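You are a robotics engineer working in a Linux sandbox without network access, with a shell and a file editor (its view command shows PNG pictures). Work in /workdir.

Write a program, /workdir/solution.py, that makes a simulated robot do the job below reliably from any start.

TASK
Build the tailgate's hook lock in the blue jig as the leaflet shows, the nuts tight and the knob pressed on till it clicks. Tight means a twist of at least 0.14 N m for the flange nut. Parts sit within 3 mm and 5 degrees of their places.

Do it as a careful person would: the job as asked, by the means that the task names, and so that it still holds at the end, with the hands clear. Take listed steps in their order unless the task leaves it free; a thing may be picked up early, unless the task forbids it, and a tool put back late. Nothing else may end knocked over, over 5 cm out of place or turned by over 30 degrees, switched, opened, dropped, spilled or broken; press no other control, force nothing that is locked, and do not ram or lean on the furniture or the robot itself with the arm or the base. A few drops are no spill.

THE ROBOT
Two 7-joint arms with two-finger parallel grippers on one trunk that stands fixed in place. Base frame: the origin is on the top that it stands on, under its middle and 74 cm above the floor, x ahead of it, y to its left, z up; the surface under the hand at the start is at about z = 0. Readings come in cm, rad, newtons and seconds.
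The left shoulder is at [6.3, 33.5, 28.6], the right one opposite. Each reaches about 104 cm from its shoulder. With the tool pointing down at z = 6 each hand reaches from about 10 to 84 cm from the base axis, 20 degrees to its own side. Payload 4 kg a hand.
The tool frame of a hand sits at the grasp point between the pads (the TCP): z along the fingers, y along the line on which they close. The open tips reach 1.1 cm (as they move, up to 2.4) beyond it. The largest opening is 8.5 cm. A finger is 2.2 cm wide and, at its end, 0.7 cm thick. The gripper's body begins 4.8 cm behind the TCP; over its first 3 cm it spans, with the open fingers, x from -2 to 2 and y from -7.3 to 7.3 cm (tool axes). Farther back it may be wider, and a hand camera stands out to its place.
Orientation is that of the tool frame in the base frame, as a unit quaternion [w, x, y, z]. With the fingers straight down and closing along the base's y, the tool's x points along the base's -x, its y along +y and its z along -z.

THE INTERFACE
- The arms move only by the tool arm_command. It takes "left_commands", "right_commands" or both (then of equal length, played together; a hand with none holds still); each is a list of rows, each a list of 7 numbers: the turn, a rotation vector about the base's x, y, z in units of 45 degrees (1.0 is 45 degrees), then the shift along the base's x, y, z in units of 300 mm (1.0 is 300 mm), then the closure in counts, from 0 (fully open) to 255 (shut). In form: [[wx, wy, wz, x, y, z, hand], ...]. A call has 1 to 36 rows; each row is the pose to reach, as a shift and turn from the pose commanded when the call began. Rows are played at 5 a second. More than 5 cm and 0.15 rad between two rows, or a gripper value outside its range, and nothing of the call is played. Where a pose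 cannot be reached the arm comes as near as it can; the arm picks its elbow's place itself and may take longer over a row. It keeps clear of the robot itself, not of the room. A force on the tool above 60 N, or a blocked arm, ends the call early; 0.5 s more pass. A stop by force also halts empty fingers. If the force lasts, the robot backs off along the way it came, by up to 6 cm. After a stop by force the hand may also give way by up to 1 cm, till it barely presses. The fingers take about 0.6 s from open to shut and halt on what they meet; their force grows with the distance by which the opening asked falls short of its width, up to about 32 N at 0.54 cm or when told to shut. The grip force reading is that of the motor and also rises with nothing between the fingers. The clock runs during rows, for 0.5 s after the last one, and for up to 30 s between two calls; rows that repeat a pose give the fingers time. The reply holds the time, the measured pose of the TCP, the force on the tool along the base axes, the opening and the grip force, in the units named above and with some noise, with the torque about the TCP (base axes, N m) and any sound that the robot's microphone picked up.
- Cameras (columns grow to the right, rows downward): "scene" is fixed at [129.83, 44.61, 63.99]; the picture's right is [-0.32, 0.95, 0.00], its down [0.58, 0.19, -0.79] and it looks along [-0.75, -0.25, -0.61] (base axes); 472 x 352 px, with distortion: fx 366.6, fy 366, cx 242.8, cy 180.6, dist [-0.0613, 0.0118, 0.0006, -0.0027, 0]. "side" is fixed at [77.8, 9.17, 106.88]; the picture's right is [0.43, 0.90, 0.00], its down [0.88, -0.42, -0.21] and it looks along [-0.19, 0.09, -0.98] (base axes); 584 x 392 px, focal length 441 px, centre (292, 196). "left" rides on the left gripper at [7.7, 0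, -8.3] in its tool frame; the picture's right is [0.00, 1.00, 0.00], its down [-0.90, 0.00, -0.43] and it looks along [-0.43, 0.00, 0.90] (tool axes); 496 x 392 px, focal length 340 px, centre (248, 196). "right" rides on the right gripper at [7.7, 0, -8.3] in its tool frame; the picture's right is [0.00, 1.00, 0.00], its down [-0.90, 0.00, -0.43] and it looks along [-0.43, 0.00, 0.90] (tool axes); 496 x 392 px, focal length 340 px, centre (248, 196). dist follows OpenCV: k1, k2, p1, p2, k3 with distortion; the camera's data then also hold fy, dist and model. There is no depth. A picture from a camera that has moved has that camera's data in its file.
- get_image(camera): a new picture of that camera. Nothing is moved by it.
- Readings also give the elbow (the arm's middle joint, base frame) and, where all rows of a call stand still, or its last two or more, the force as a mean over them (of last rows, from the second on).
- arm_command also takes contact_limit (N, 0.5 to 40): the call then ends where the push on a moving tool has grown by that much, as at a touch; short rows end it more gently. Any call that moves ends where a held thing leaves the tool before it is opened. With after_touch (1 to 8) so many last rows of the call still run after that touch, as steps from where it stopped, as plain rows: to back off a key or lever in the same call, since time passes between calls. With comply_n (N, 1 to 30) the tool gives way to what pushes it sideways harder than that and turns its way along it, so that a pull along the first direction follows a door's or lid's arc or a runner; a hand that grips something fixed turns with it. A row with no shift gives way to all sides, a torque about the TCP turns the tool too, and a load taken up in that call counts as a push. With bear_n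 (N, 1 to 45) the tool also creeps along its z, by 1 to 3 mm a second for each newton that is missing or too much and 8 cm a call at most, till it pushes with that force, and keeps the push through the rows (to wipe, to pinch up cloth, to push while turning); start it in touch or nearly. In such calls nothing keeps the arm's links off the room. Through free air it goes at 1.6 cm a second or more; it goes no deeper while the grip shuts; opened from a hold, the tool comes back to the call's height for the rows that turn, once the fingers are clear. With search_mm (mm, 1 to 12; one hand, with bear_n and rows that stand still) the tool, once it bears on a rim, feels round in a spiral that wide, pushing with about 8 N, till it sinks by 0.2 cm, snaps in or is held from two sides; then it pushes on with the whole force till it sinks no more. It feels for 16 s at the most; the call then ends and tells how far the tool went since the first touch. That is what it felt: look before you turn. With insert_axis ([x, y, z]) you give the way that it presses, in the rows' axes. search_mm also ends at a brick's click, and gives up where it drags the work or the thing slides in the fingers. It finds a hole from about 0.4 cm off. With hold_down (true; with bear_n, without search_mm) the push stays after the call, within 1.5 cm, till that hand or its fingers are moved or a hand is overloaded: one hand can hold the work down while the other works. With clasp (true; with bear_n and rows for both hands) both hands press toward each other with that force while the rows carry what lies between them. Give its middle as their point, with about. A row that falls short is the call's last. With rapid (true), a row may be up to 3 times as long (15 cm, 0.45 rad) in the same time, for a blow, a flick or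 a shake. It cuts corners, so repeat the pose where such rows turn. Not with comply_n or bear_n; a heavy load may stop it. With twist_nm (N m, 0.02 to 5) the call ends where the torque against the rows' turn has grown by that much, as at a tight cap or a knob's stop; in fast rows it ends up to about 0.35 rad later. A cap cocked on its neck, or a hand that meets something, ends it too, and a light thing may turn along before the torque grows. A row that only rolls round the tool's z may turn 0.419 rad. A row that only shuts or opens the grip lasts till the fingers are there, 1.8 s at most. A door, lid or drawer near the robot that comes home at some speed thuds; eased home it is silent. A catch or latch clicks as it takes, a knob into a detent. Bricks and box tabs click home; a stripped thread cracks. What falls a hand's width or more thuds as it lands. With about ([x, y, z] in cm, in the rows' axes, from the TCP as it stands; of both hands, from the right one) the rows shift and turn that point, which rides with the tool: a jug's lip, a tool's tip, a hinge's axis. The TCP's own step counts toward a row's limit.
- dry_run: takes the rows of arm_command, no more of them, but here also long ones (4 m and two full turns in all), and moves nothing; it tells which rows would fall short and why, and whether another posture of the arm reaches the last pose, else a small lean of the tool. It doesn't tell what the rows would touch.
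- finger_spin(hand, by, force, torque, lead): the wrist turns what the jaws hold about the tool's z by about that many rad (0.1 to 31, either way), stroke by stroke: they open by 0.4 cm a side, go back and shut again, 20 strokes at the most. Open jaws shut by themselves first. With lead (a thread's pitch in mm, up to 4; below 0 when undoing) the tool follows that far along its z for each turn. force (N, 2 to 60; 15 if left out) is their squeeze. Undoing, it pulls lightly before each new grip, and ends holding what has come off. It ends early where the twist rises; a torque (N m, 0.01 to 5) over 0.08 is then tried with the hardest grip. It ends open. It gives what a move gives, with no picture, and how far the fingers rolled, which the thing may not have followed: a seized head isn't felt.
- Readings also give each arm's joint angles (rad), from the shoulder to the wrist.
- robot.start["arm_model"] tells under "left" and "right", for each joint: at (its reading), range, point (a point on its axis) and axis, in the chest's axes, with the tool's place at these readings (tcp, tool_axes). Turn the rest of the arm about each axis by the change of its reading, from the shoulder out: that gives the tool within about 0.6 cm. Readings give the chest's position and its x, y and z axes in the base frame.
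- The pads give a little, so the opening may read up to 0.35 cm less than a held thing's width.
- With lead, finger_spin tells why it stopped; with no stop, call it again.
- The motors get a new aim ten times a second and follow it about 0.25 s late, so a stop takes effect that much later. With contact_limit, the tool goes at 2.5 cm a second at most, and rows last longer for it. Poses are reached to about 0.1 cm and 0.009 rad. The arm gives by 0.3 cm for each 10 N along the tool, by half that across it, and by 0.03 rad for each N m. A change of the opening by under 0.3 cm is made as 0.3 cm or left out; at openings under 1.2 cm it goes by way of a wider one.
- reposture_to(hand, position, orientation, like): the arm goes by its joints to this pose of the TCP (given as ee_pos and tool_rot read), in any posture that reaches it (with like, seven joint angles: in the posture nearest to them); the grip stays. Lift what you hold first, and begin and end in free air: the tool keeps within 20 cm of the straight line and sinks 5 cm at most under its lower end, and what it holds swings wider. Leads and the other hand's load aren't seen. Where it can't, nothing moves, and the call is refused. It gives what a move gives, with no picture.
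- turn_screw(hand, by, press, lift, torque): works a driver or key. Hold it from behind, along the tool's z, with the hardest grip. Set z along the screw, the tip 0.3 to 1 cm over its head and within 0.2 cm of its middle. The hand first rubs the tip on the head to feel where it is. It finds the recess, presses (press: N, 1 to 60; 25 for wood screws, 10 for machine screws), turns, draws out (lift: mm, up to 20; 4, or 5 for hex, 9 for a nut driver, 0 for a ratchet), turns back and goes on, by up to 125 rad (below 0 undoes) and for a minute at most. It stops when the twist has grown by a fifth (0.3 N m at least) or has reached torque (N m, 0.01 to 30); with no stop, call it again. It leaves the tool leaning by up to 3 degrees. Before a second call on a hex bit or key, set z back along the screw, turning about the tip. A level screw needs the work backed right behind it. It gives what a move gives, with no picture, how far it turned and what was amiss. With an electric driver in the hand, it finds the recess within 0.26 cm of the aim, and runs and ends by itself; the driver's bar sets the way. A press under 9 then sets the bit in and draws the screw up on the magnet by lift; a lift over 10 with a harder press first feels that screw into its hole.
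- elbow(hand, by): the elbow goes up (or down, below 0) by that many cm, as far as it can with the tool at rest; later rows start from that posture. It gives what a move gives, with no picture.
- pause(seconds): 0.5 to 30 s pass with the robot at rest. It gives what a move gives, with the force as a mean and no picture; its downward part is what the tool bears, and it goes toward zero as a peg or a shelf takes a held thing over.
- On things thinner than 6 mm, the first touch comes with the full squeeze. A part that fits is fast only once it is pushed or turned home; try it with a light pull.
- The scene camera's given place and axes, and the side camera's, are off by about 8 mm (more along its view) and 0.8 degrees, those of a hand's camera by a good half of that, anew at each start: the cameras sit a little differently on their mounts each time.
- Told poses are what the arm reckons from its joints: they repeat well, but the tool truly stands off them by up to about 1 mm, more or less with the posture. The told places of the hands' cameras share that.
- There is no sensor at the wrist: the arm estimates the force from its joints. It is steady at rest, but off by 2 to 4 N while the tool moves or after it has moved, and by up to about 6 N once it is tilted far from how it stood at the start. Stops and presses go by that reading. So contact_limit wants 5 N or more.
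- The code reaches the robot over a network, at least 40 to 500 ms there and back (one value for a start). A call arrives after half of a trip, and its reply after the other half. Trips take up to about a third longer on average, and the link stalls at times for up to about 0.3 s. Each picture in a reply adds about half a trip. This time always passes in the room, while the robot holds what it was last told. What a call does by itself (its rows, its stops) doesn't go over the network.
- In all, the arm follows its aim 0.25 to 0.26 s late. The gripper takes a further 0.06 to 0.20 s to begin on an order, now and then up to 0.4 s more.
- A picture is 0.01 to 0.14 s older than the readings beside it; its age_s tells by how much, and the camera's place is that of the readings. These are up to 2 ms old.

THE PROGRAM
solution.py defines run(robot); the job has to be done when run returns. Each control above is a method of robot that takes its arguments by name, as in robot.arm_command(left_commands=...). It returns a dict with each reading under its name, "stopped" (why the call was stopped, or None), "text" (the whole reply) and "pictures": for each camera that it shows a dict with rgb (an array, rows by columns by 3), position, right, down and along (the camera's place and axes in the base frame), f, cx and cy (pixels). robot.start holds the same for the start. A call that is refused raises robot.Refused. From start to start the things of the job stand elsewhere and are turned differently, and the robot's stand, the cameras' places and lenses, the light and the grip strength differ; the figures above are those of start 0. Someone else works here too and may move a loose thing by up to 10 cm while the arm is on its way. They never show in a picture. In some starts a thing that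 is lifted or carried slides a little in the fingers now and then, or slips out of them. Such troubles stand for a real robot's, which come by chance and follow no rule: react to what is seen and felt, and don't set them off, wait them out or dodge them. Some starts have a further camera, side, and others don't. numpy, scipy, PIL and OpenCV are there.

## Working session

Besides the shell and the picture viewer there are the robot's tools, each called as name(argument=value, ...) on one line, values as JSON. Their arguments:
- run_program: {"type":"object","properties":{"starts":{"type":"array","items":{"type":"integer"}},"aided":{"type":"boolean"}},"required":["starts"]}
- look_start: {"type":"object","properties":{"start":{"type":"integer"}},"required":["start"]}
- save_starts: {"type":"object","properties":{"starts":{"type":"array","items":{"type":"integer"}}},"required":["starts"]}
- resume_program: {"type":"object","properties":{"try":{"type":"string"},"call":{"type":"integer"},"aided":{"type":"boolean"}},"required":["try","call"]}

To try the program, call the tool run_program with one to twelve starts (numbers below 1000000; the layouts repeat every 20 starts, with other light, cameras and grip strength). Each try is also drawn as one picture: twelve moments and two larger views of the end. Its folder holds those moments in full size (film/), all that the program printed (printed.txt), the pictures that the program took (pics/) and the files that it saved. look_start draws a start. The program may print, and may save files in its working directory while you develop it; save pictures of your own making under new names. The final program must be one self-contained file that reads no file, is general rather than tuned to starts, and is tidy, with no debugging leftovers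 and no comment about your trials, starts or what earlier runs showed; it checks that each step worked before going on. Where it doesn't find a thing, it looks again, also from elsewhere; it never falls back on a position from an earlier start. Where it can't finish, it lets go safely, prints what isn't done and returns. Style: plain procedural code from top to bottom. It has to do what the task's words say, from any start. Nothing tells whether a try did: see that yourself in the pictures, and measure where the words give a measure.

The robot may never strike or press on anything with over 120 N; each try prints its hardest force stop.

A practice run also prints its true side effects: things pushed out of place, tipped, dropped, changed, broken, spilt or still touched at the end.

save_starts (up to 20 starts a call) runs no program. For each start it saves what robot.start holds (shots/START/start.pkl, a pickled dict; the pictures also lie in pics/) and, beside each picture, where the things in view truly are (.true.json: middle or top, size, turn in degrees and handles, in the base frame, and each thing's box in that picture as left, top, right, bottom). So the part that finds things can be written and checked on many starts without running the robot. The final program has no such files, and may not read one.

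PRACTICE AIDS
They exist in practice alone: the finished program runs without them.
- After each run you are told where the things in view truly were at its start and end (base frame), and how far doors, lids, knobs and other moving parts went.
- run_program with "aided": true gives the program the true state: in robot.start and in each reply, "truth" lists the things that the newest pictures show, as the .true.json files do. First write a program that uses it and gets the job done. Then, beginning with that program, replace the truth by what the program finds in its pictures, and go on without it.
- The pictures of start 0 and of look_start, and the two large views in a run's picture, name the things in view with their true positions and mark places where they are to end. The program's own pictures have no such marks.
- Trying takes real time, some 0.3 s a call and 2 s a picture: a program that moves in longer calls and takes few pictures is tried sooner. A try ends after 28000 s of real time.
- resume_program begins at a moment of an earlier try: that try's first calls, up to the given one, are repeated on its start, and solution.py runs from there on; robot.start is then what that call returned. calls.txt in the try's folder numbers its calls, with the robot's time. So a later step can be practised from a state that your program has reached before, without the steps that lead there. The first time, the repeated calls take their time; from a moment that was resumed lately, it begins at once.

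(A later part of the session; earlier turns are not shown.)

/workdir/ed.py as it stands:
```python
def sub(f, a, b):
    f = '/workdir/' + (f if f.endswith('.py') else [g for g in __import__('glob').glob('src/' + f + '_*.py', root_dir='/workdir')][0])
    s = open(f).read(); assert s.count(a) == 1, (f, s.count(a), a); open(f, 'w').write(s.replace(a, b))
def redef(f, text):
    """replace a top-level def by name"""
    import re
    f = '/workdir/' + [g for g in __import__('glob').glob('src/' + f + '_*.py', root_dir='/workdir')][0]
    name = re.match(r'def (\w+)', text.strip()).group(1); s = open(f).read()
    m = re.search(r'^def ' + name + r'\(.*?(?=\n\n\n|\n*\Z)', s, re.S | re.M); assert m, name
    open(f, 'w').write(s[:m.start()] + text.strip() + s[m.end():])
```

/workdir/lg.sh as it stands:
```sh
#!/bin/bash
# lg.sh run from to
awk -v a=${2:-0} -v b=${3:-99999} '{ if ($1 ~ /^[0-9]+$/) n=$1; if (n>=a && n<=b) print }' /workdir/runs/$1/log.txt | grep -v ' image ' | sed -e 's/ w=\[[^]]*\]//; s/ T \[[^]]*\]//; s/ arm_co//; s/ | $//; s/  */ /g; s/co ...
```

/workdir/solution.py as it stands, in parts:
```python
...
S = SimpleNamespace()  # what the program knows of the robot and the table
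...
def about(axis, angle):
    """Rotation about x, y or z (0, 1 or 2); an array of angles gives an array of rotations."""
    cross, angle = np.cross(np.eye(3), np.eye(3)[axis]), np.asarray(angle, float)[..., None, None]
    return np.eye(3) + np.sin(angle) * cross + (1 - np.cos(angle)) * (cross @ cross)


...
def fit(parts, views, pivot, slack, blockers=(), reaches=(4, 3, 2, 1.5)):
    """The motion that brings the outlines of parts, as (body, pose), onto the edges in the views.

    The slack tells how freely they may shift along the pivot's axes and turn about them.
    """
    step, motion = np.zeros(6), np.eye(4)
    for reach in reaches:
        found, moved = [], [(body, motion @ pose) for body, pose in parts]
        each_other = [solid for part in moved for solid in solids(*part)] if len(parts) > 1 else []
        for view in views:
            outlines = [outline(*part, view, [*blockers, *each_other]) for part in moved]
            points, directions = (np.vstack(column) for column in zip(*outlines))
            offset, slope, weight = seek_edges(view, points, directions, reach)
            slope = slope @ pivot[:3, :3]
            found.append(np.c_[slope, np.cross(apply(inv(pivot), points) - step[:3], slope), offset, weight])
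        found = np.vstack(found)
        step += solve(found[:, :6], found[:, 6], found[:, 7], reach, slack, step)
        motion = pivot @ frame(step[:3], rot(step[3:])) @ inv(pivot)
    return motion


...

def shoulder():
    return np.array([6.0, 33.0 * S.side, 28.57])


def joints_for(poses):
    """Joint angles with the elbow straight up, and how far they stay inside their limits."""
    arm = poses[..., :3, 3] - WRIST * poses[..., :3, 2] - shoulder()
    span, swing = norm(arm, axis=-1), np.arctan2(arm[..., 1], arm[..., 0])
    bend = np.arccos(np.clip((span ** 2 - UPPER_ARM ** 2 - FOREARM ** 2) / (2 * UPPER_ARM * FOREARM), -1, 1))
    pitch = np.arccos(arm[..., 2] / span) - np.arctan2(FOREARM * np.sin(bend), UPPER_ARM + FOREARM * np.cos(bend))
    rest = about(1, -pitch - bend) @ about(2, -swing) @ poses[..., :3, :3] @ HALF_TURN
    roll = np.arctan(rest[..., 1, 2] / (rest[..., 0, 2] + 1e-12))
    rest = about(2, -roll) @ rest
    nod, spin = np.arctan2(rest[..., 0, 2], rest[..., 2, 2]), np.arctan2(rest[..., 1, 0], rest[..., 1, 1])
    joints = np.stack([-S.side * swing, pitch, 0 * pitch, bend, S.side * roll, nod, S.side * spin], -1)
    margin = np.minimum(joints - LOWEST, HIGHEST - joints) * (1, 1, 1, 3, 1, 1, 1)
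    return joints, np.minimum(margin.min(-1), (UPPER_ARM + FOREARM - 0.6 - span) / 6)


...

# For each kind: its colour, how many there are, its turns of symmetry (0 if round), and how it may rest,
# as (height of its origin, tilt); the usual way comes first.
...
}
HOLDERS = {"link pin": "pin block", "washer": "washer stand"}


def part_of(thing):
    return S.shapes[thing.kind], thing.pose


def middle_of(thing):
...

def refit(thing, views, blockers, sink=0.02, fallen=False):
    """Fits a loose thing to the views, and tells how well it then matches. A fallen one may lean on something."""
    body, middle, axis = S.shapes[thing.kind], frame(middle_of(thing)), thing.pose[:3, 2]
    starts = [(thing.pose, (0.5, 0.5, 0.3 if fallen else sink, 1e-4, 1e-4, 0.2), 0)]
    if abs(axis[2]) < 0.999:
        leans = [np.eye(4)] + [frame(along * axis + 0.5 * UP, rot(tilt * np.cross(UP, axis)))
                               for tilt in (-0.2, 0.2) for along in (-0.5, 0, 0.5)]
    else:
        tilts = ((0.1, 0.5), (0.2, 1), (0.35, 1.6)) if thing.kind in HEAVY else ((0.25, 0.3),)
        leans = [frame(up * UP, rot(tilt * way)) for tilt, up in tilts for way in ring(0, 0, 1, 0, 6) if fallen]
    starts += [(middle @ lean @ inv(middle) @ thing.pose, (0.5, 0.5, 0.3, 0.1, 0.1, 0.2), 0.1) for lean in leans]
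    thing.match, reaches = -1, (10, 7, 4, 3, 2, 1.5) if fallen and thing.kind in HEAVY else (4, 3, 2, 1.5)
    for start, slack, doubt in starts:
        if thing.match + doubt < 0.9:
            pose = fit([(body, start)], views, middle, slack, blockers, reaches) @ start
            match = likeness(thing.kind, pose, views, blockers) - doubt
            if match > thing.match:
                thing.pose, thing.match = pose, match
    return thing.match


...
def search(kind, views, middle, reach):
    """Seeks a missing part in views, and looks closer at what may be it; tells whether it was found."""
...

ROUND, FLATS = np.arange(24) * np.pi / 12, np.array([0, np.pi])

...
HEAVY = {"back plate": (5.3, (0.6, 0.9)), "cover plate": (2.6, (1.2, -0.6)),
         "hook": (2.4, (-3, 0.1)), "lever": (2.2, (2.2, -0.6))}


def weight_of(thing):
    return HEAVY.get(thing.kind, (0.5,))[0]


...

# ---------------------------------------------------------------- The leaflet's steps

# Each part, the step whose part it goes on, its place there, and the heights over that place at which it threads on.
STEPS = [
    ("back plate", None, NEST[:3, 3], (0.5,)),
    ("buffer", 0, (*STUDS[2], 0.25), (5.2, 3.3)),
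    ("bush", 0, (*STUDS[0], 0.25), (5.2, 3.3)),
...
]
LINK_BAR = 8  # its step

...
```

View /workdir/v/b.png

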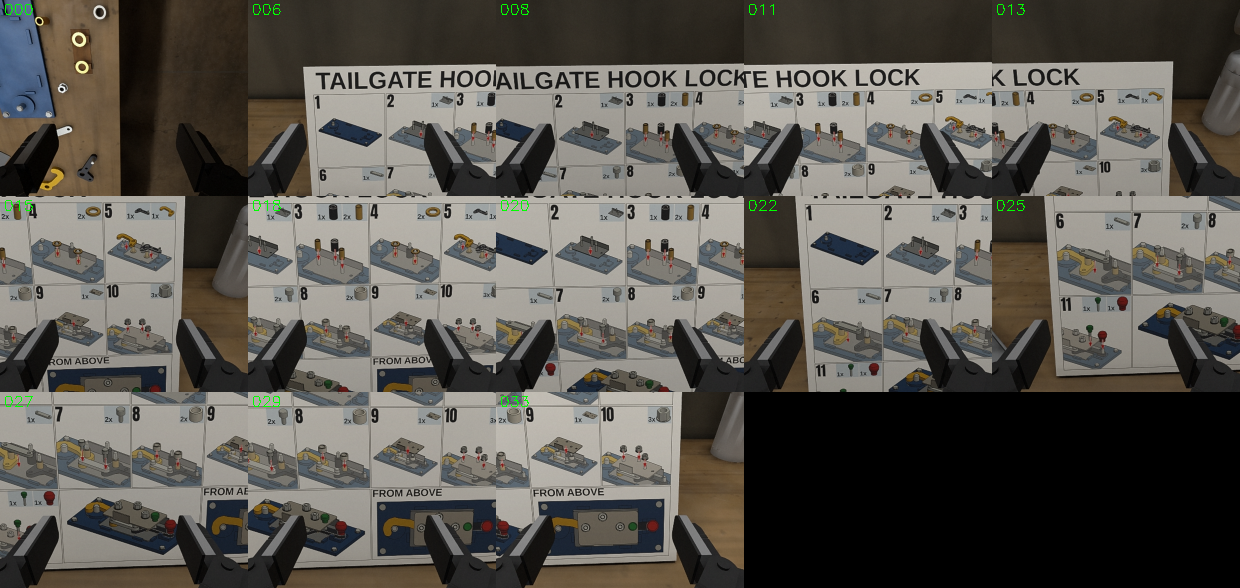

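```bash
cd /workdir; ./lg.sh 033_start75 535 590 190 | grep -v '# lock'; echo ======; ./lg.sh 033_start82 560 605 190 | grep -v '# lock'
```

```text
535 t=1357.8 1r d=[-0.03 0.075 -0.483] g=254 -> [30.21, 2.31, 5.24] F [1.2, -0.9, -0.1] op 0.79 44.5 
536 t=1361.0 13r d=[ 0.027 -0.022 -2.554] g=254 {'cl': 6} -> [30.33, 2.27, 2.8] F [-0.1, -0.8, 1.3] op 0.79 45.4 
 # down 0.075 [29. 0. 0.257]
537 t=1362.1 2r d=[0. 0. 0.] g=207 -> [30.33, 2.25, 2.68] F [0.0, 0.4, -0.7] op 1.67 0.0 
538 t=1363.3 3r d=[0.015 0.003 3.261] g=207 -> [30.32, 2.29, 5.96] F [0.2, 0.4, -1.6] op 1.67 0.0 
CHECKPOINT 538 step 17 safety pin
539 t=1366.7 2r d=[0. 0. 0.] g=165 -> [30.32, 2.3, 5.98] F [0.3, 0.4, -1.6] op 2.95 0.0 
540 t=1373.3 repost -> [30.84, 10.14, 10.01] F [-0.3, -0.9, -0.9] op 2.95 0.1 
542 t=1374.7 3r d=[ 6.043 -3.507 -0.003] g=165 -> [36.87, 6.61, 10.01] F [0.2, -1.3, -1.0] op 2.95 0.1 
 # review safety pin 0.964 [29.049 0.038 0.274] True
 # plan safety pin 2.612 True [32.19 5.496 2.719] -24.838
544 t=1376.2 3r d=[-4.689 -1.13 -4.336] g=165 -> [32.13, 5.53, 5.69] F [-0.3, -0.1, -3.0] op 2.95 0.0 
546 t=1378.5 8r d=[ 0.018 -0.01 -2.959] g=165 {'cl': 9} -> [32.16, 5.48, 2.68] F [-1.4, -0.3, 0.0] op 2.95 0.0 
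547 t=1379.9 2r d=[0. 0. 0.] g=254 -> [32.15, 5.47, 2.68] F [-0.8, -1.3, -1.7] op 2.16 45.0 
 # grip safety pin 0.885 [-0.041 0.015 -0.126 0.001 0.03 0.005] 2.16
549 t=1382.2 8r d=[-0.022 -0.015 3.981] g=254 {'cl': 9.5} -> [32.18, 5.41, 6.7] F [-1.0, -1.5, -1.5] op 2.16 44.6 
 # grip safety pin 0.843 [ 0.007 -0.029 -0.026 -0.001 0.006 -0.004] 2.16
550 reposture_to REFUSED it found no way there; nothing moved [43.811 16.409 16.268] [ 0.072 0.947 0. 1.252 -0.473 1.763 2.662] [0.426, 0.595, -0.049, 2.124, -0.778, 0.592, -0.827]
551 t=1388.3 repost -> [38.81, 6.39, 10.81] F [-0.1, -0.7, -1.4] op 2.16 45.3 
552 t=1394.0 repost -> [43.79, 16.38, 16.24] F [0.1, -0.1, -3.3] op 2.16 44.5 
 # grip safety pin 0.976 [-0.011 -0.022 0.007 -0.003 0.002 -0. ] 2.16
554 t=1395.5 2r d=[ 0.027 0.028 -4.012] g=254 -> [43.82, 16.4, 12.26] F [-1.0, -0.6, -1.5] op 2.16 44.5 
 # grip safety pin 0.976 [ 0.006 0.006 0.007 0.001 -0.001 0. ] 2.16
556 t=1396.8 1r d=[ 0.008 0.006 -0.042] g=254 -> [43.82, 16.46, 12.22] F [-0.7, -0.3, -3.4] op 2.16 45.0 
557 t=1398.9 34r d=[ 0.002 -0.015 -4.657] g=254 {'cl': 6} -> [43.91, 16.44, 11.51] F [-0.4, -1.2, -1.4] op 2.16 44.7 stopped in row 8: TOUCH
 # stuck 3.916
558 t=1416.1 2r d=[0. 0. 0.] g=254 {'bear_n': 9, 'search_mm': 2, 'insert_axis': [0, 0, -1]} -> [44.0, 16.42, 11.23] F [0.2, -2.5, 4.7] op 2.16 44.4 | the left tool went since the first touch
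559 t=1417.5 27r d=[ 0.018 -0.047 -3.684] g=254 {'cl': 6} -> [43.96, 16.42, 11.13] F [-0.9, -1.2, -1.8] op 2.16 45.3 stopped in row 4: TOUCH
 # stuck 3.534
560 t=1425.8 2r d=[0. 0. 0.] g=254 {'bear_n': 9, 'search_mm': 2, 'insert_axis': [0, 0, -1]} -> [43.85, 16.16, 10.6] F [0.5, 0.8, -2.5] op 2.16 44.9 stopped in row 2: it sank and bears again,
561 t=1426.9 25r d=[-0.024 -0.004 -3.054] g=254 {'cl': 6} -> [43.85, 16.13, 10.49] F [-0.5, -0.6, -1.9] op 2.16 45.1 stopped in row 3: TOUCH
 # stuck 2.896
562 t=1435.3 2r d=[0. 0. 0.] g=254 {'bear_n': 9, 'search_mm': 2, 'insert_axis': [0, 0, -1]} -> [43.86, 16.1, 7.27] F [0.2, -1.4, -0.2] op 2.16 44.8 stopped in row 2: it sank and bears again,
 # grip safety pin 0.463 [ 0.154 -0.037 -0.618 -0.004 -0.009 -0. ] 2.16
 # seat [ 0.259 -0.182 -0.372 0.02 -0.034 0.001] [ 0.2 -1.4 -0.2]
564 t=1437.2 2r d=[0. 0. 0.] g=165 -> [43.85, 16.09, 7.28] F [0.3, -1.8, -2.1] op 3.01 0.1 
565 t=1438.2 2r d=[-0.007 -0.007 2.717] g=165 -> [43.84, 16.14, 9.98] F [0.0, -0.3, -1.6] op 3.01 0.1 
 # settle safety pin 0.449 [ 0.049 0.041 -0. -0. 0. 0. ]
567 t=1440.8 3r d=[5.759 6.747 0.965] g=165 -> [49.62, 22.82, 10.93] F [0.7, -1.1, -1.0] op 3.01 0.1 
569 t=1443.8 4r d=[-6.948 1.713 1.936] g=165 -> [42.73, 24.47, 12.87] F [0.6, -0.1, -1.8] op 3.01 0.0 
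 # settle safety pin 0.434 [ 0.057 0.061 -0. -0. 0. 0. ]
CHECKPOINT 570 step 17 safety pin
571 t=1446.3 2r d=[0. 0. 0.] g=1 -> [42.64, 24.55, 12.87] F [0.5, -0.7, -1.2] op 8.44 0.1 
572 t=1448.1 3r d=[2.673 1.314 3.996] g=1 -> [45.35, 25.9, 16.9] F [-1.0, -0.3, -1.7] op 8.44 0.1 
574 t=1451.4 6r d=[-1.57 -8.877 2.842] g=1 -> [43.69, 17.05, 19.62] F [-1.3, -0.8, -2.0] op 8.44 0.0 
576 t=1453.7 5r d=[ 3.869 -5.318 -0.691] g=1 -> [47.66, 11.71, 19.01] F [-0.2, 0.5, -1.0] op 8.48 0.1 
578 t=1458.9 3r d=[-3.062 5.663 -2.859] g=1 -> [44.61, 17.25, 16.13] F [0.3, -0.7, -0.5] op 8.48 0.1 
580 t=1461.0 7r d=[-1.869 -1.397 -0.189] g=1 -> [42.7, 15.86, 15.93] F [0.0, 0.7, -1.5] op 8.48 0.1 
582 t=1462.4 3r d=[ 1.411 5.066 -0.154] g=1 -> [44.15, 20.89, 15.81] F [-1.0, -0.4, 0.3] op 8.44 0.0 
 # closer safety pin 0.984 [44.575 16.843 5.599] [(np.float64(0.9), array([47.1 , 18.163, 5.118]), array([-0.872, -0.463, 0.16 ]))]
584 t=1469.5 2r d=[0. 0. 0.] g=165 -> [44.17, 20.92, 15.81] F [0.7, -0.3, -0.2] op 3.01 0.1 
585 t=1471.3 5r d=[-7.178 -4.2 -0.77 ] g=165 -> [36.98, 16.75, 15.02] F [0.1, 0.6, -0.5] op 3.01 0.0 
587 t=1472.7 3r d=[ 3.28 -6.184 0.003] g=165 -> [40.21, 10.56, 14.98] F [0.6, -0.4, 0.4] op 3.01 0.1 
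 # review safety pin 0.842 [47.041 18.144 5.143] True
 # plan safety pin 2.638 True [41.515 15.195 7.791] -24.788
589 t=1474.3 3r d=[ 1.279 4.636 -4.474] g=165 -> [41.48, 15.27, 10.47] F [-0.1, -0.9, -0.6] op 3.01 0.2 
======
 # grip safety pin 0.868 [-0.012 -0.019 0.018 -0.001 0.004 0.005] 2.16
561 t=1415.7 1r d=[ 0.06 0. -0.455] g=254 -> [29.68, -1.18, 5.34] F [-1.1, 2.2, -0.9] op 2.16 29.7 
562 t=1418.8 13r d=[-0.036 -0.009 -2.548] g=254 {'cl': 6} -> [29.57, -1.24, 2.93] F [-1.7, 0.1, 3.0] op 2.16 30.0 
 # down 0.079 [32. 3. 0.246]
563 t=1420.0 2r d=[0. 0. 0.] g=165 -> [29.55, -1.19, 2.81] F [-0.8, 0.3, 0.8] op 3.04 0.1 
564 t=1421.2 3r d=[-0.009 0.02 3.183] g=165 -> [29.53, -1.18, 6.09] F [-1.6, 1.4, -2.0] op 3.04 0.0 
CHECKPOINT 564 step 17 safety pin
565 t=1430.9 repost -> [25.29, -1.67, 11.07] F [-2.3, 0.2, -1.0] op 3.04 0.0 
567 t=1432.1 2r d=[ 4.109 -0.896 0.27 ] g=165 -> [29.43, -2.5, 11.26] F [-3.1, 1.2, 0.5] op 3.04 0.0 
 # review safety pin 0.991 [31.948 2.896 0.38 ] True
 # plan safety pin 2.608 True [28.817 -2.562 2.837] -24.723
569 t=1433.3 2r d=[-0.591 -0.016 -5.534] g=165 -> [28.9, -2.63, 5.76] F [-1.8, 0.5, -0.4] op 3.04 0.0 
571 t=1435.7 8r d=[-0.025 0.02 -2.938] g=165 {'cl': 9} -> [28.84, -2.53, 2.85] F [-2.0, 1.8, 0.1] op 3.04 0.0 
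572 t=1437.0 2r d=[0. 0. 0.] g=254 -> [28.83, -2.52, 2.84] F [-2.0, 1.9, 0.2] op 2.16 29.6 
 # grip safety pin 0.951 [ 0.008 0.003 0.099 0. -0.021 0. ] 2.16
574 t=1439.3 8r d=[0.004 0.023 3.999] g=254 {'cl': 9.5} -> [28.79, -2.56, 6.82] F [-1.2, 1.5, -0.2] op 2.16 30.7 
 # grip safety pin 0.779 [ 0.016 0.005 0.006 0. -0.001 0.001] 2.16
576 t=1440.4 1r d=[-0.028 -0.028 2.986] g=254 -> [28.76, -2.61, 9.84] F [-2.0, 0.5, -0.5] op 2.16 30.0 
577 t=1448.6 repost -> [43.89, 16.4, 16.04] F [-3.0, 1.6, 0.3] op 2.16 29.9 
 # grip safety pin 0.958 [-0.045 -0.006 0.006 -0.001 0.008 -0. ] 2.16
579 t=1449.9 2r d=[ 0.017 -0.026 -3.975] g=254 -> [43.92, 16.42, 12.05] F [-3.7, 0.5, 0.8] op 2.16 29.4 
 # grip safety pin 0.913 [ 0.046 0.001 0.005 -0. -0.007 0. ] 2.16
581 t=1451.2 1r d=[-0. -0.008 -0.029] g=254 -> [43.89, 16.4, 12.07] F [-3.0, 0.3, 0.2] op 2.16 30.2 
582 t=1458.6 34r d=[ 0.006 -0.006 -4.662] g=254 {'cl': 6} -> [43.94, 16.43, 7.77] F [-3.0, 0.7, 0.6] op 2.16 30.1 stopped in row 34: TOUCH
 # stuck 0.337
583 t=1475.8 2r d=[0. 0. 0.] g=254 {'bear_n': 9, 'search_mm': 2, 'insert_axis': [0, 0, -1]} -> [43.98, 16.47, 7.74] F [-7.5, -0.2, 8.9] op 2.16 29.7 | the left tool went since the first touc
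 # grip safety pin 0.911 [-0.039 0.01 0.007 0.001 0.007 -0. ] 2.16
 # seat [-0.044 0.099 0.329 -0.004 0.015 -0.023] [-7.5 -0.2 8.9]
585 t=1479.5 15r d=[-0.09 -0.07 4.33] g=254 {'cl': 9.5} -> [44.03, 16.57, 11.77] F [-4.1, 1.5, 1.1] op 2.16 29.9 
586 t=1480.4 2r d=[-0.122 -0.197 4.265] g=254 -> [43.83, 16.34, 15.98] F [-4.4, 0.3, -0.7] op 2.16 29.8 
 # grip safety pin 0.937 [ 0.007 -0.022 0.006 -0.002 -0.001 -0. ] 2.16
588 t=1481.7 2r d=[ 0.016 -0.001 -3.997] g=254 -> [43.88, 16.34, 11.97] F [-3.9, 2.7, 0.3] op 2.16 30.2 
 # grip safety pin 0.864 [ 0.044 0.003 0.002 0.001 -0.007 0. ] 2.16
590 t=1483.2 1r d=[ 0.009 -0.002 0.002] g=254 -> [43.88, 16.35, 12.01] F [-3.7, 2.7, 0.2] op 2.16 29.7 
591 t=1490.8 36r d=[-0.045 -0.046 -4.648] g=254 {'cl': 6} -> [43.93, 16.34, 7.77] F [-2.6, 1.5, 0.8] op 2.16 29.8 stopped in row 36: TOUCH
 # stuck 0.363
592 t=1508.0 2r d=[0. 0. 0.] g=254 {'bear_n': 9, 'search_mm': 3, 'insert_axis': [0, 0, -1]} -> [43.94, 16.29, 7.73] F [-1.1, 10.3, 9.0] op 2.16 30.2 | the left tool went since the first touc
 # grip safety pin 0.875 [-0.002 0.005 0.002 -0.002 0. 0. ] 2.16
 # seat [-0.027 -0.023 0.332 0.016 0.014 0.057] [-1.1 10.3 9. ]
594 t=1511.8 15r d=[-0.06 0.06 4.28] g=254 {'cl': 9.5} -> [43.61, 15.9, 11.72] F [-3.4, 1.2, -1.0] op 2.16 29.8 
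595 t=1512.7 2r d=[0.302 0.441 4.286] g=254 -> [43.91, 16.4, 16.05] F [-4.0, 0.4, 0.9] op 2.16 29.0 
 # grip safety pin 0.826 [ 0.457 -0.045 0.035 -0.007 -0.086 0. ] 2.16
597 t=1514.2 2r d=[ 0.107 -0.032 -4.151] g=254 -> [44.05, 16.38, 11.93] F [-4.4, 1.8, 1.0] op 2.16 30.3 
 # grip safety pin 0.865 [ 0.121 -0.003 0.004 -0.001 -0.022 0. ] 2.16
599 t=1523.9 3r d=[0.022 0.037 8.92 ] g=254 -> [44.09, 16.38, 20.84] F [-3.7, 1.9, 1.0] op 2.16 29.8 
600 t=1528.6 repost -> [47.78, 0.0, 20.82] F [-1.7, 2.1, -0.8] op 2.16 29.8 
601 t=1530.4 6r d=[ 0.027 -0.017 -15.013] g=254 -> [47.86, -0.04, 5.73] F [-2.4, 1.1, -0.8] op 2.16 29.2 
 # grip safety pin 0.864 [-0.002 0.003 -0.005 0.001 -0.002 0.001] 2.16
603 t=1531.3 1r d=[-0.014 0.017 -0.461] g=254 -> [47.82, 0.03, 5.24] F [-2.4, 1.8, -0.9] op 2.16 29.8 
604 t=1534.3 12r d=[-0.003 -0.011 -2.525] g=254 {'cl': 6} -> [47.82, -0.05, 2.94] F [-2.0, 2.5, 3.2] op 2.16 30.6 
 # down 0.117 [53. 3. 0.246]
605 t=1535.7 2r d=[0. 0. 0.] g=165 -> [47.8, -0.03, 2.77] F [-1.3, 1.5, -0.2] op 3.04 0.1 
```

```bash
cd /workdir; cat > fwd.py <<'EOF'
import ast
tree = ast.parse(open('/workdir/solution.py').read()); at = {}
for k, n in enumerate(tree.body):
    for d in ([n.name] if isinstance(n, (ast.FunctionDef, ast.ClassDef)) else [x.id for t in n.targets for x in ast.walk(t) if isinstance(x, ast.Name)] if isinstance(n, ast.Assign) else []): at[d] = k
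for k, n in enumerate(tree.body):
    if isinstance(n, ast.FunctionDef):
        local = {x.id for x in ast.walk(n) if isinstance(x, ast.Name) and isinstance(x.ctx, ast.Store)} | {x.arg for x in ast.walk(n) if isinstance(x, ast.arg)}
        f = sorted({x.id for x in ast.walk(n) if isinstance(x, ast.Name) and x.id not in local and at.get(x.id, -1) > k})
        sh = sorted(local & set(at))
        if f or sh: print(n.name, 'forward', f, 'shadows', sh)
EOF
python fwd.py; sed -n 1,30p src/f_find.py | head -5; python -m pyflakes solution.py 2>&1 | head; python -m pycodestyle --max-line-length=120 solution.py 2>&1 | head
```

```text
joints_for forward [] shadows ['swing']
tip_at forward [] shadows ['opening']
finger_solids forward [] shadows ['opening']
hand_balls forward [] shadows ['opening']
moving_balls forward ['opening'] shadows []
snap forward ['placed'] shadows []
refit forward ['HEAVY'] shadows ['sink']
missing forward ['SITES'] shadows []
stands_free forward ['SITES'] shadows []
fallen_ones forward ['HEAVY', 'STEPS', 'goal_of'] shadows []
pick forward ['put_down_here'] shadows []


# ---------------------------------------------------------------- Finding the loose parts

CELL = 0.15  # of the maps in which outlines are sought
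python3.13: No module named pyflakes
python3.13: No module named pycodestyle
```

```bash
cd /workdir; cp solution.py /tmp/before.py; cat > e.py <<'EOF'
exec(open('/workdir/ed.py').read())
import re, glob
def path(f): return glob.glob(f'/workdir/src/{f}_*.py')[0]
def cut(f, first, last):
    s = open(path(f)).read(); a = s.index(first); b = s.index(last, a) + len(last); t = s[a:b]
    rest = s[b:].lstrip('\n'); open(path(f), 'w').write(s[:a] + rest); return t
def cutdef(f, name):
    s = open(path(f)).read(); m = re.search(r'^def ' + name + r'\(.*?(?=\n\n\n|\n*\Z)', s, re.S | re.M)
    open(path(f), 'w').write(s[:m.start()] + s[m.end():].lstrip('\n')); return m.group(0)
def before(f, name, text): sub(f, f'def {name}(', text + f'\n\n\ndef {name}(')
kinds = cut('f', '# For each kind: its colour', '"washer stand"}')
sub('f', 'sought\n\ndef part_of', 'sought\n\n\ndef part_of')
sites = cut('g', 'ROUND, FLATS =', '"lever": (2.2, (2.2, -0.6))}')
sub('g', 'a grasp\n\ndef weight_of', 'a grasp\n\ndef weight_of')
steps = cut('i', '# Each part, the step', '# its step')
goal = cutdef('i', 'goal_of')
sub('i', "The leaflet's steps", 'Building the parts in')
with open(path('b'), 'a') as f:
    f.write('\n\n' + kinds + '\n\n' + sites + "\n\n\n# ---------------------------------------------------------------- The leaflet's steps\n\n" + steps + '\n\n\n' + goal + '\n')
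before('e', 'snap', cutdef('e', 'placed'))
before('h', 'pick', cutdef('h', 'sink')); before('h', 'pick', cutdef('h', 'put_down_here'))
for name in ('reading', 'tool', 'opening'): before('d', 'shoulder', cutdef('d', name))
s = open(path('d')).read()
s = s.replace('span, swing = norm', 'span, heading = norm').replace('about(2, -swing)', 'about(2, -heading)').replace('-S.side * swing', '-S.side * heading')
for name in ('tip_at', 'finger_solids', 'hand_balls'):
    m = re.search(r'^def ' + name + r'\(.*?(?=\n\n\n)', s, re.S | re.M); s = s[:m.start()] + m.group(0).replace('opening', 'width') + s[m.end():]
open(path('d'), 'w').write(s)
sub('f', 'sink=0.02', 'height_slack=0.02'); sub('f', 'if fallen else sink,', 'if fallen else height_slack,')
sub('c', 'found, moved = [], [(body', 'found, moved = [np.zeros((0, 8))], [(body')
EOF
python e.py; python build.py; python fwd.py; python - <<'EOF'
import ast, difflib
def items(f):
    return {ast.unparse(n).split('(')[0].split('=')[0]: ast.unparse(n) for n in ast.parse(open(f).read()).body}
a, b = items('/tmp/before.py'), items('/workdir/solution.py'); print(set(a) ^ set(b))
for k in a:
    if a[k] != b[k]: print('\n'.join(l[:170] for l in difflib.unified_diff(a[k].split('\n'), b[k].split('\n'), n=0, lineterm='') if l[0] in '+-' and l[:3] not in ('+++', '---')))
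import re
s = open('/workdir/solution.py').read(); print('blank runs', len(re.findall(r'\n{4,}', s)), 'defs without 2 blanks', re.findall(r'[^\n-]\n\n?def (\w+)', s))
EOF
sed -n 236,345p solution.py; grep -n -B3 -A4 -- '-------' solution.py | sed -n 30,120p | cut -c1-130
```

```text
undefined set() long [] lines 1974
set()
-        found, moved = ([], [(body, motion @ pose) for body, pose in parts])
+        found, moved = ([np.zeros((0, 8))], [(body, motion @ pose) for body, pose in parts])
-    span, swing = (norm(arm, axis=-1), np.arctan2(arm[..., 1], arm[..., 0]))
+    span, heading = (norm(arm, axis=-1), np.arctan2(arm[..., 1], arm[..., 0]))
-    rest = about(1, -pitch - bend) @ about(2, -swing) @ poses[..., :3, :3] @ HALF_TURN
+    rest = about(1, -pitch - bend) @ about(2, -heading) @ poses[..., :3, :3] @ HALF_TURN
-    joints = np.stack([-S.side * swing, pitch, 0 * pitch, bend, S.side * roll, nod, S.side * spin], -1)
+    joints = np.stack([-S.side * heading, pitch, 0 * pitch, bend, S.side * roll, nod, S.side * spin], -1)
-def tip_at(opening):
+def tip_at(width):
-    return np.sqrt(5.75 ** 2 - (opening / 2 - 0.57) ** 2) - 3.3
+    return np.sqrt(5.75 ** 2 - (width / 2 - 0.57) ** 2) - 3.3
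-def finger_solids(opening):
+def finger_solids(width):
-    tip, y = (tip_at(opening), opening / 2)
+    tip, y = (tip_at(width), width / 2)
-def hand_balls(opening):
+def hand_balls(width):
-    tip, y = (tip_at(opening), opening / 2)
+    tip, y = (tip_at(width), width / 2)
-def refit(thing, views, blockers, sink=0.02, fallen=False):
+def refit(thing, views, blockers, height_slack=0.02, fallen=False):
-    starts = [(thing.pose, (0.5, 0.5, 0.3 if fallen else sink, 0.0001, 0.0001, 0.2), 0)]
+    starts = [(thing.pose, (0.5, 0.5, 0.3 if fallen else height_slack, 0.0001, 0.0001, 0.2), 0)]
blank runs 0 defs without 2 blanks ['rot', 'ring', 'project', 'counts', 'make_view', 'new_thing', 'weight_of', 'can_stand_at', 'find_work']
                              spacing=0.3),
        "back plate": back_shape(),
        "buffer": tube(1.09, 0.55, 3.3),
        "bush": tube(0.79, 0.53, 3.3),
        "washer": tube(1.48, 0.86, 0.4),
        "lever": lever_shape(),
        "hook": hook_shape(),
        "link bar": shape([slab([(-3.4, 0, 1.01), (3.4, 0, 1.01)], 0, 0.8)], [(x, 0, 0.43, 0.8) for x in (-3.4, 3.4)]),
        "link pin": shape([lathe([(0.79, 1.7), (0.79, 2.55), (0.7, 2.7)]),
                           lathe([(0.28, 0), (0.39, 0.3), (0.39, 1.75)])], spacing=0.15),
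        "collar": tube(1.25, 0.85, 1.8),
        "cover plate": cover_shape(),
        "nut": shape([lathe([(1.08, 0), (1.08, 0.2)]), lathe([(0.98, 0.1), (0.98, 1.4)], count=6)],
                     [(0, 0, 0.5, 1.4), (0, 0, 0.5, 0)], 0.15),
        "safety pin": shape([lathe([(0.24, 0), (0.38, 0.45), (0.38, 3.85)]), lathe([(0.7, 3.8), (0.7, 4.85)]),
                             lathe([(1.1, 4.8), (1.1, 5.6), (0.88, 5.8)])], spacing=0.15),
        "knob": shape([lathe([(0.87, 0), (0.87, 0.9)]), lathe([(0.87, 0.86), (1.39, 1.88), (1.5, 2.6), (1.2, 3.3)])],
                      spacing=0.15),
    }


# For each kind: its colour, how many there are, its turns of symmetry (0 if round), and how it may rest,
# as (height of its origin, tilt); the usual way comes first.
KINDS = {
    "back plate": ("steel", 1, 1, [(0, 0)]),
    "cover plate": ("steel", 1, 1, [(0, 0)]),
    "hook": ("gold", 1, 1, [(0, 0)]),
    "lever": ("grey", 1, 1, [(0, 0)]),
    "link bar": ("steel", 1, 2, [(0, 0)]),
    "pin block": ("brown", 1, 2, [(0, 0)]),
    "washer stand": ("brown", 1, 2, [(0, 0)]),
    "knob": ("red", 1, 0, [(0, 0), (0.95, 1.35), (3.3, np.pi)]),
    "safety pin": ("green", 1, 0, [(0.3, 1.41), (5.8, np.pi)]),
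    "washer": ("gold", 2, 0, [(1.2, 0), (0, 0)]),
    "buffer": ("grey", 1, 0, [(0, 0), (1.09, np.pi / 2)]),
    "bush": ("gold", 2, 0, [(0, 0), (0.79, np.pi / 2)]),
    "collar": ("steel", 2, 0, [(0, 0), (1.25, np.pi / 2)]),
    "nut": ("steel", 3, 6, [(0, 0), (1.1, 1.76), (1.4, np.pi)]),
    "link pin": ("steel", 2, 0, [(2.5, 0), (0.79, np.pi / 2), (2.7, np.pi)]),
}
HOLDERS = {"link pin": "pin block", "washer": "washer stand"}

ROUND, FLATS = np.arange(24) * np.pi / 12, np.array([0, np.pi])

# Where a part can be gripped: x and y of the spot, the foot and the top of the wall there, the wall's half length,
# the width, and the ways in which the hand may face. A part is built in by its first site, the back plate by any;
# the others serve to fetch it from an awkward place.
SITES = {
    "back plate": [(*STUDS[k], 1.6, 5.1, 0, 0.98, ROUND) for k in (2, 1, 0)],
    "cover plate": [(1.1, -4.66, 0.3, 2.35, 1.3, 0.24, FLATS), (0, -4.66, 0.3, 2.35, 0, 5, FLATS + np.pi / 2)],
    "hook": [(-4.15, 1.46, 0, 1, 1.1, 1.96, FLATS - 0.16), (0.26, -1.02, 0, 1, 0, 6.12, FLATS + 0.245),
             (-8.42, 0.1, 0, 1, 0.4, 2.15, FLATS + np.pi / 2)],
    "lever": [(3.2, 0, 0, 1, 1.2, 2, FLATS), (8, 0, 1, 2.4, 0, 1, ROUND),
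              (-0.26, -1.02, 0, 1, 0, 6.12, FLATS - 0.245)],
    "link bar": [(0, 0, 0, 0.8, 1.2, 2.02, FLATS), (3.4, 0, 0, 0.8, 0, 2.02, FLATS), (-3.4, 0, 0, 0.8, 0, 2.02, FLATS)],
    "buffer": [(0, 0, 0.6, 3.3, 0, 2.18, ROUND)],
    "bush": [(0, 0, 0.6, 3.3, 0, 1.58, ROUND)],
    "washer": [(0, 0, 0, 0.4, 0, 2.96, ROUND)],
    "collar": [(0, 0, 0, 1.8, 0, 2.5, ROUND)],
    "link pin": [(0, 0, 1.7, 2.6, 0, 1.58, ROUND), (0, 0, 0.3, 1.5, 0, 0.78, ROUND)],
    "nut": [(0, 0, 0.25, 1.4, 0.4, 1.7, ROUND[::4]), (0, 0, 0.25, 1.4, 0, 1.95, ROUND)],
    "safety pin": [(0, 0, 4.8, 5.6, 0, 2.2, ROUND), (0, 0, 3.8, 4.6, 0, 1.4, ROUND), (0, 0, 2, 3.6, 0, 0.76, ROUND)],
    "knob": [(0, 0, 1.9, 2.8, 0, 3, ROUND), (0, 0, 0, 0.9, 0, 1.74, ROUND)],
}

# The heavy parts: their weight in N and their centre of gravity.
HEAVY = {"back plate": (5.3, (0.6, 0.9)), "cover plate": (2.6, (1.2, -0.6)),
         "hook": (2.4, (-3, 0.1)), "lever": (2.2, (2.2, -0.6))}


# ---------------------------------------------------------------- The leaflet's steps

# Each part, the step whose part it goes on, its place there, and the heights over that place at which it threads on.
STEPS = [
    ("back plate", None, NEST[:3, 3], (0.5,)),
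    ("buffer", 0, (*STUDS[2], 0.25), (5.2, 3.3)),
    ("bush", 0, (*STUDS[0], 0.25), (5.2, 3.3)),
    ("bush", 0, (*STUDS[1], 0.25), (5.2, 3.3)),
    ("washer", 2, (0, 0, 0), (5.2, 3.3)),
    ("washer", 3, (0, 0, 0), (5.2, 3.3)),
    ("lever", 3, (0, 0, 0.4), (4.8, 2.9)),
    ("hook", 2, (0, 0, 0.4), (4.8, 2.9, 1.8)),
    ("link bar", 0, (0, TAILS[0][1], 1.65), (0,)),
    ("link pin", 8, (-3.4, 0, -0.9), (1.7, 0.9)),
    ("link pin", 8, (3.4, 0, -0.9), (1.7, 0.9)),
    ("collar", 2, (0, 0, 1.4), (3.8, 1.9)),
    ("collar", 3, (0, 0, 1.4), (3.8, 1.9)),
    ("cover plate", 0, (0, 0, 3.55), (1.9,)),
    ("nut", 0, (*STUDS[0], 3.8), (1.7,)),
    ("nut", 0, (*STUDS[1], 3.8), (1.7,)),
    ("nut", 0, (*STUDS[2], 3.8), (1.7,)),
    ("safety pin", 13, (*PIN_HOLE, -3.55), (3.8, 1.65, 0.25)),
    ("knob", 6, (8, 0, 1), (1.8,)),
]
LINK_BAR = 8  # its step


def goal_of(number):
    """Where a step's part is to go, from how the parts under it sit."""
    kind, base, place, _ = STEPS[number]
    yaw = yaw_of(S.jig.pose if base is None or kind in ("hook", "lever") else S.built[0].pose)
    spot = apply(S.jig.pose if base is None else S.built[base].pose, place)
    if kind == "link bar":
        ends = np.array([apply(S.built[7].pose, (0.8, -3.2, 1)), apply(S.built[6].pose, (-0.8, -3.2, 1))])
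        spot, yaw = ends.mean(0), np.arctan2(*(ends[1] - ends[0])[1::-1])
    return flat(*spot, yaw)


# ---------------------------------------------------------------- Matching shapes to pictures

305-
306:# ---------------------------------------------------------------- The leaflet's steps
307-
308-# Each part, the step whose part it goes on, its place there, and the heights over that place at which it threads on.
309-STEPS = [
310-    ("back plate", None, NEST[:3, 3], (0.5,)),
--
341-    return flat(*spot, yaw)
342-
343-
344:# ---------------------------------------------------------------- Matching shapes to pictures
345-
346-def project(view, points):
347-    local = apply(inv(view.camera), points)
348-    return local[..., :2] / np.maximum(local[..., 2:], 0.1) * view.focal + view.centre
--
467-    return np.concatenate(hits).mean()
468-
469-
470:# ---------------------------------------------------------------- The arm and the hand
471-
472-UPPER_ARM, FOREARM, WRIST = 42.08, 31.43, 30.95
473-LOWEST = np.array([-1.7, -2.2, -3.05, 0.04, -1.55, -2.0, -2.92])  # the joints' ranges, as far as they are used
474-HIGHEST = np.array([1.7, 2.2, 3.05, 2.53, 1.55, 2.0, 2.92])
--
613-    return np.minimum(clearance(poses, balls, obstacles()), lowest(poses, balls) - S.table)
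614-
615-
616:# ---------------------------------------------------------------- Moving
617-
618-def counts(width):
619-    return int(np.clip(round((8.55 - width) / 0.0337), 0, 255))
620-
--
756-    return False
757-
758-
759:# ---------------------------------------------------------------- Colours
760-
761-# Bounds on log(red / green), log(blue / green) and log(green), each less that of the table's wood.
762-COLOURS = {
763-    "steel": ((-0.32, 0.1, -1.1), (-0.04, 0.47, 9)),
--
818-    return pose_grid(pose[0, 3] + reach * span, pose[1, 3] + reach * span, yaw_of(pose) + turn * span)
819-
820-
821:# ---------------------------------------------------------------- Taking pictures
822-
823-def make_view(picture):
824-    """A picture without its lens's distortion, with the camera's pose as told."""
825-    centre, focal = np.array([picture["cx"], picture["cy"]]) - 0.5, picture["f"]
--
906-    return [snap()] if best is not None and travel(poses[best]) else []
907-
908-
909:# ---------------------------------------------------------------- Setting up
910-
911-def new_thing(kind, pose, match=1.0):
912-    thing = SimpleNamespace(kind=kind, pose=pose, match=match, built=False, failed=[], tries=0)
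913-    S.things.append(thing)
--
1022-    return [view for x, y in spots for view in look_at(np.array([x + shift, (y - shift) * S.side, S.table]), 33)]
1023-
1024-
1025:# ---------------------------------------------------------------- Finding the loose parts
1026-
1027-CELL = 0.15  # of the maps in which outlines are sought
1028-
1029-
--
1289-    return any(search(kind, view_table(shift), *table_side()) for shift in (5, -3, 1))
1290-
1291-
1292:# ---------------------------------------------------------------- Choosing a grasp
1293-
1294-def weight_of(thing):
1295-    return HEAVY.get(thing.kind, (0.5,))[0]
1296-
--
1482-    return poses[min(options)[1]] if options else None
1483-
1484-
1485:# ---------------------------------------------------------------- Picking up and putting down
1486-
1487-def can_stand_at(poses, gap=1.0):
1488-    return (joints_for(poses)[1] > 0.05) & (free_room(poses) > gap)
1489-
--
1721-    glide(raised(tool(), max(0, S.table + 14 - tool()[2, 3])))
1722-
1723-
```

```bash
cd /workdir; cp -r src src_034; cp solution.py final_034.py; md5sum solution.py; grep -n -E 'open\(|pickle|import os|note\(|truth|print\(' solution.py; ls runs | sed 's/.*start//' | sort -n | uniq | tr '\n' ' '
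```

```text
7e055a2f4069cea9c8d7a3356640fe9b  solution.py
1974:    print("\n".join(faults) or "The lock is built.")
0 1 2 3 4 5 6 7 8 9 10 11 12 13 14 15 16 17 18 20 21 22 23 24 25 26 27 28 29 30 31 32 33 34 35 36 37 38 39 40 41 42 43 44 45 46 47 48 49 50 51 52 53 54 55 56 57 58 59 60 61 62 63 64 65 66 67 68 69 70 71 72 73 74 75 76 77 78 79 80 81 82 83 84 85 86 87 96 
```

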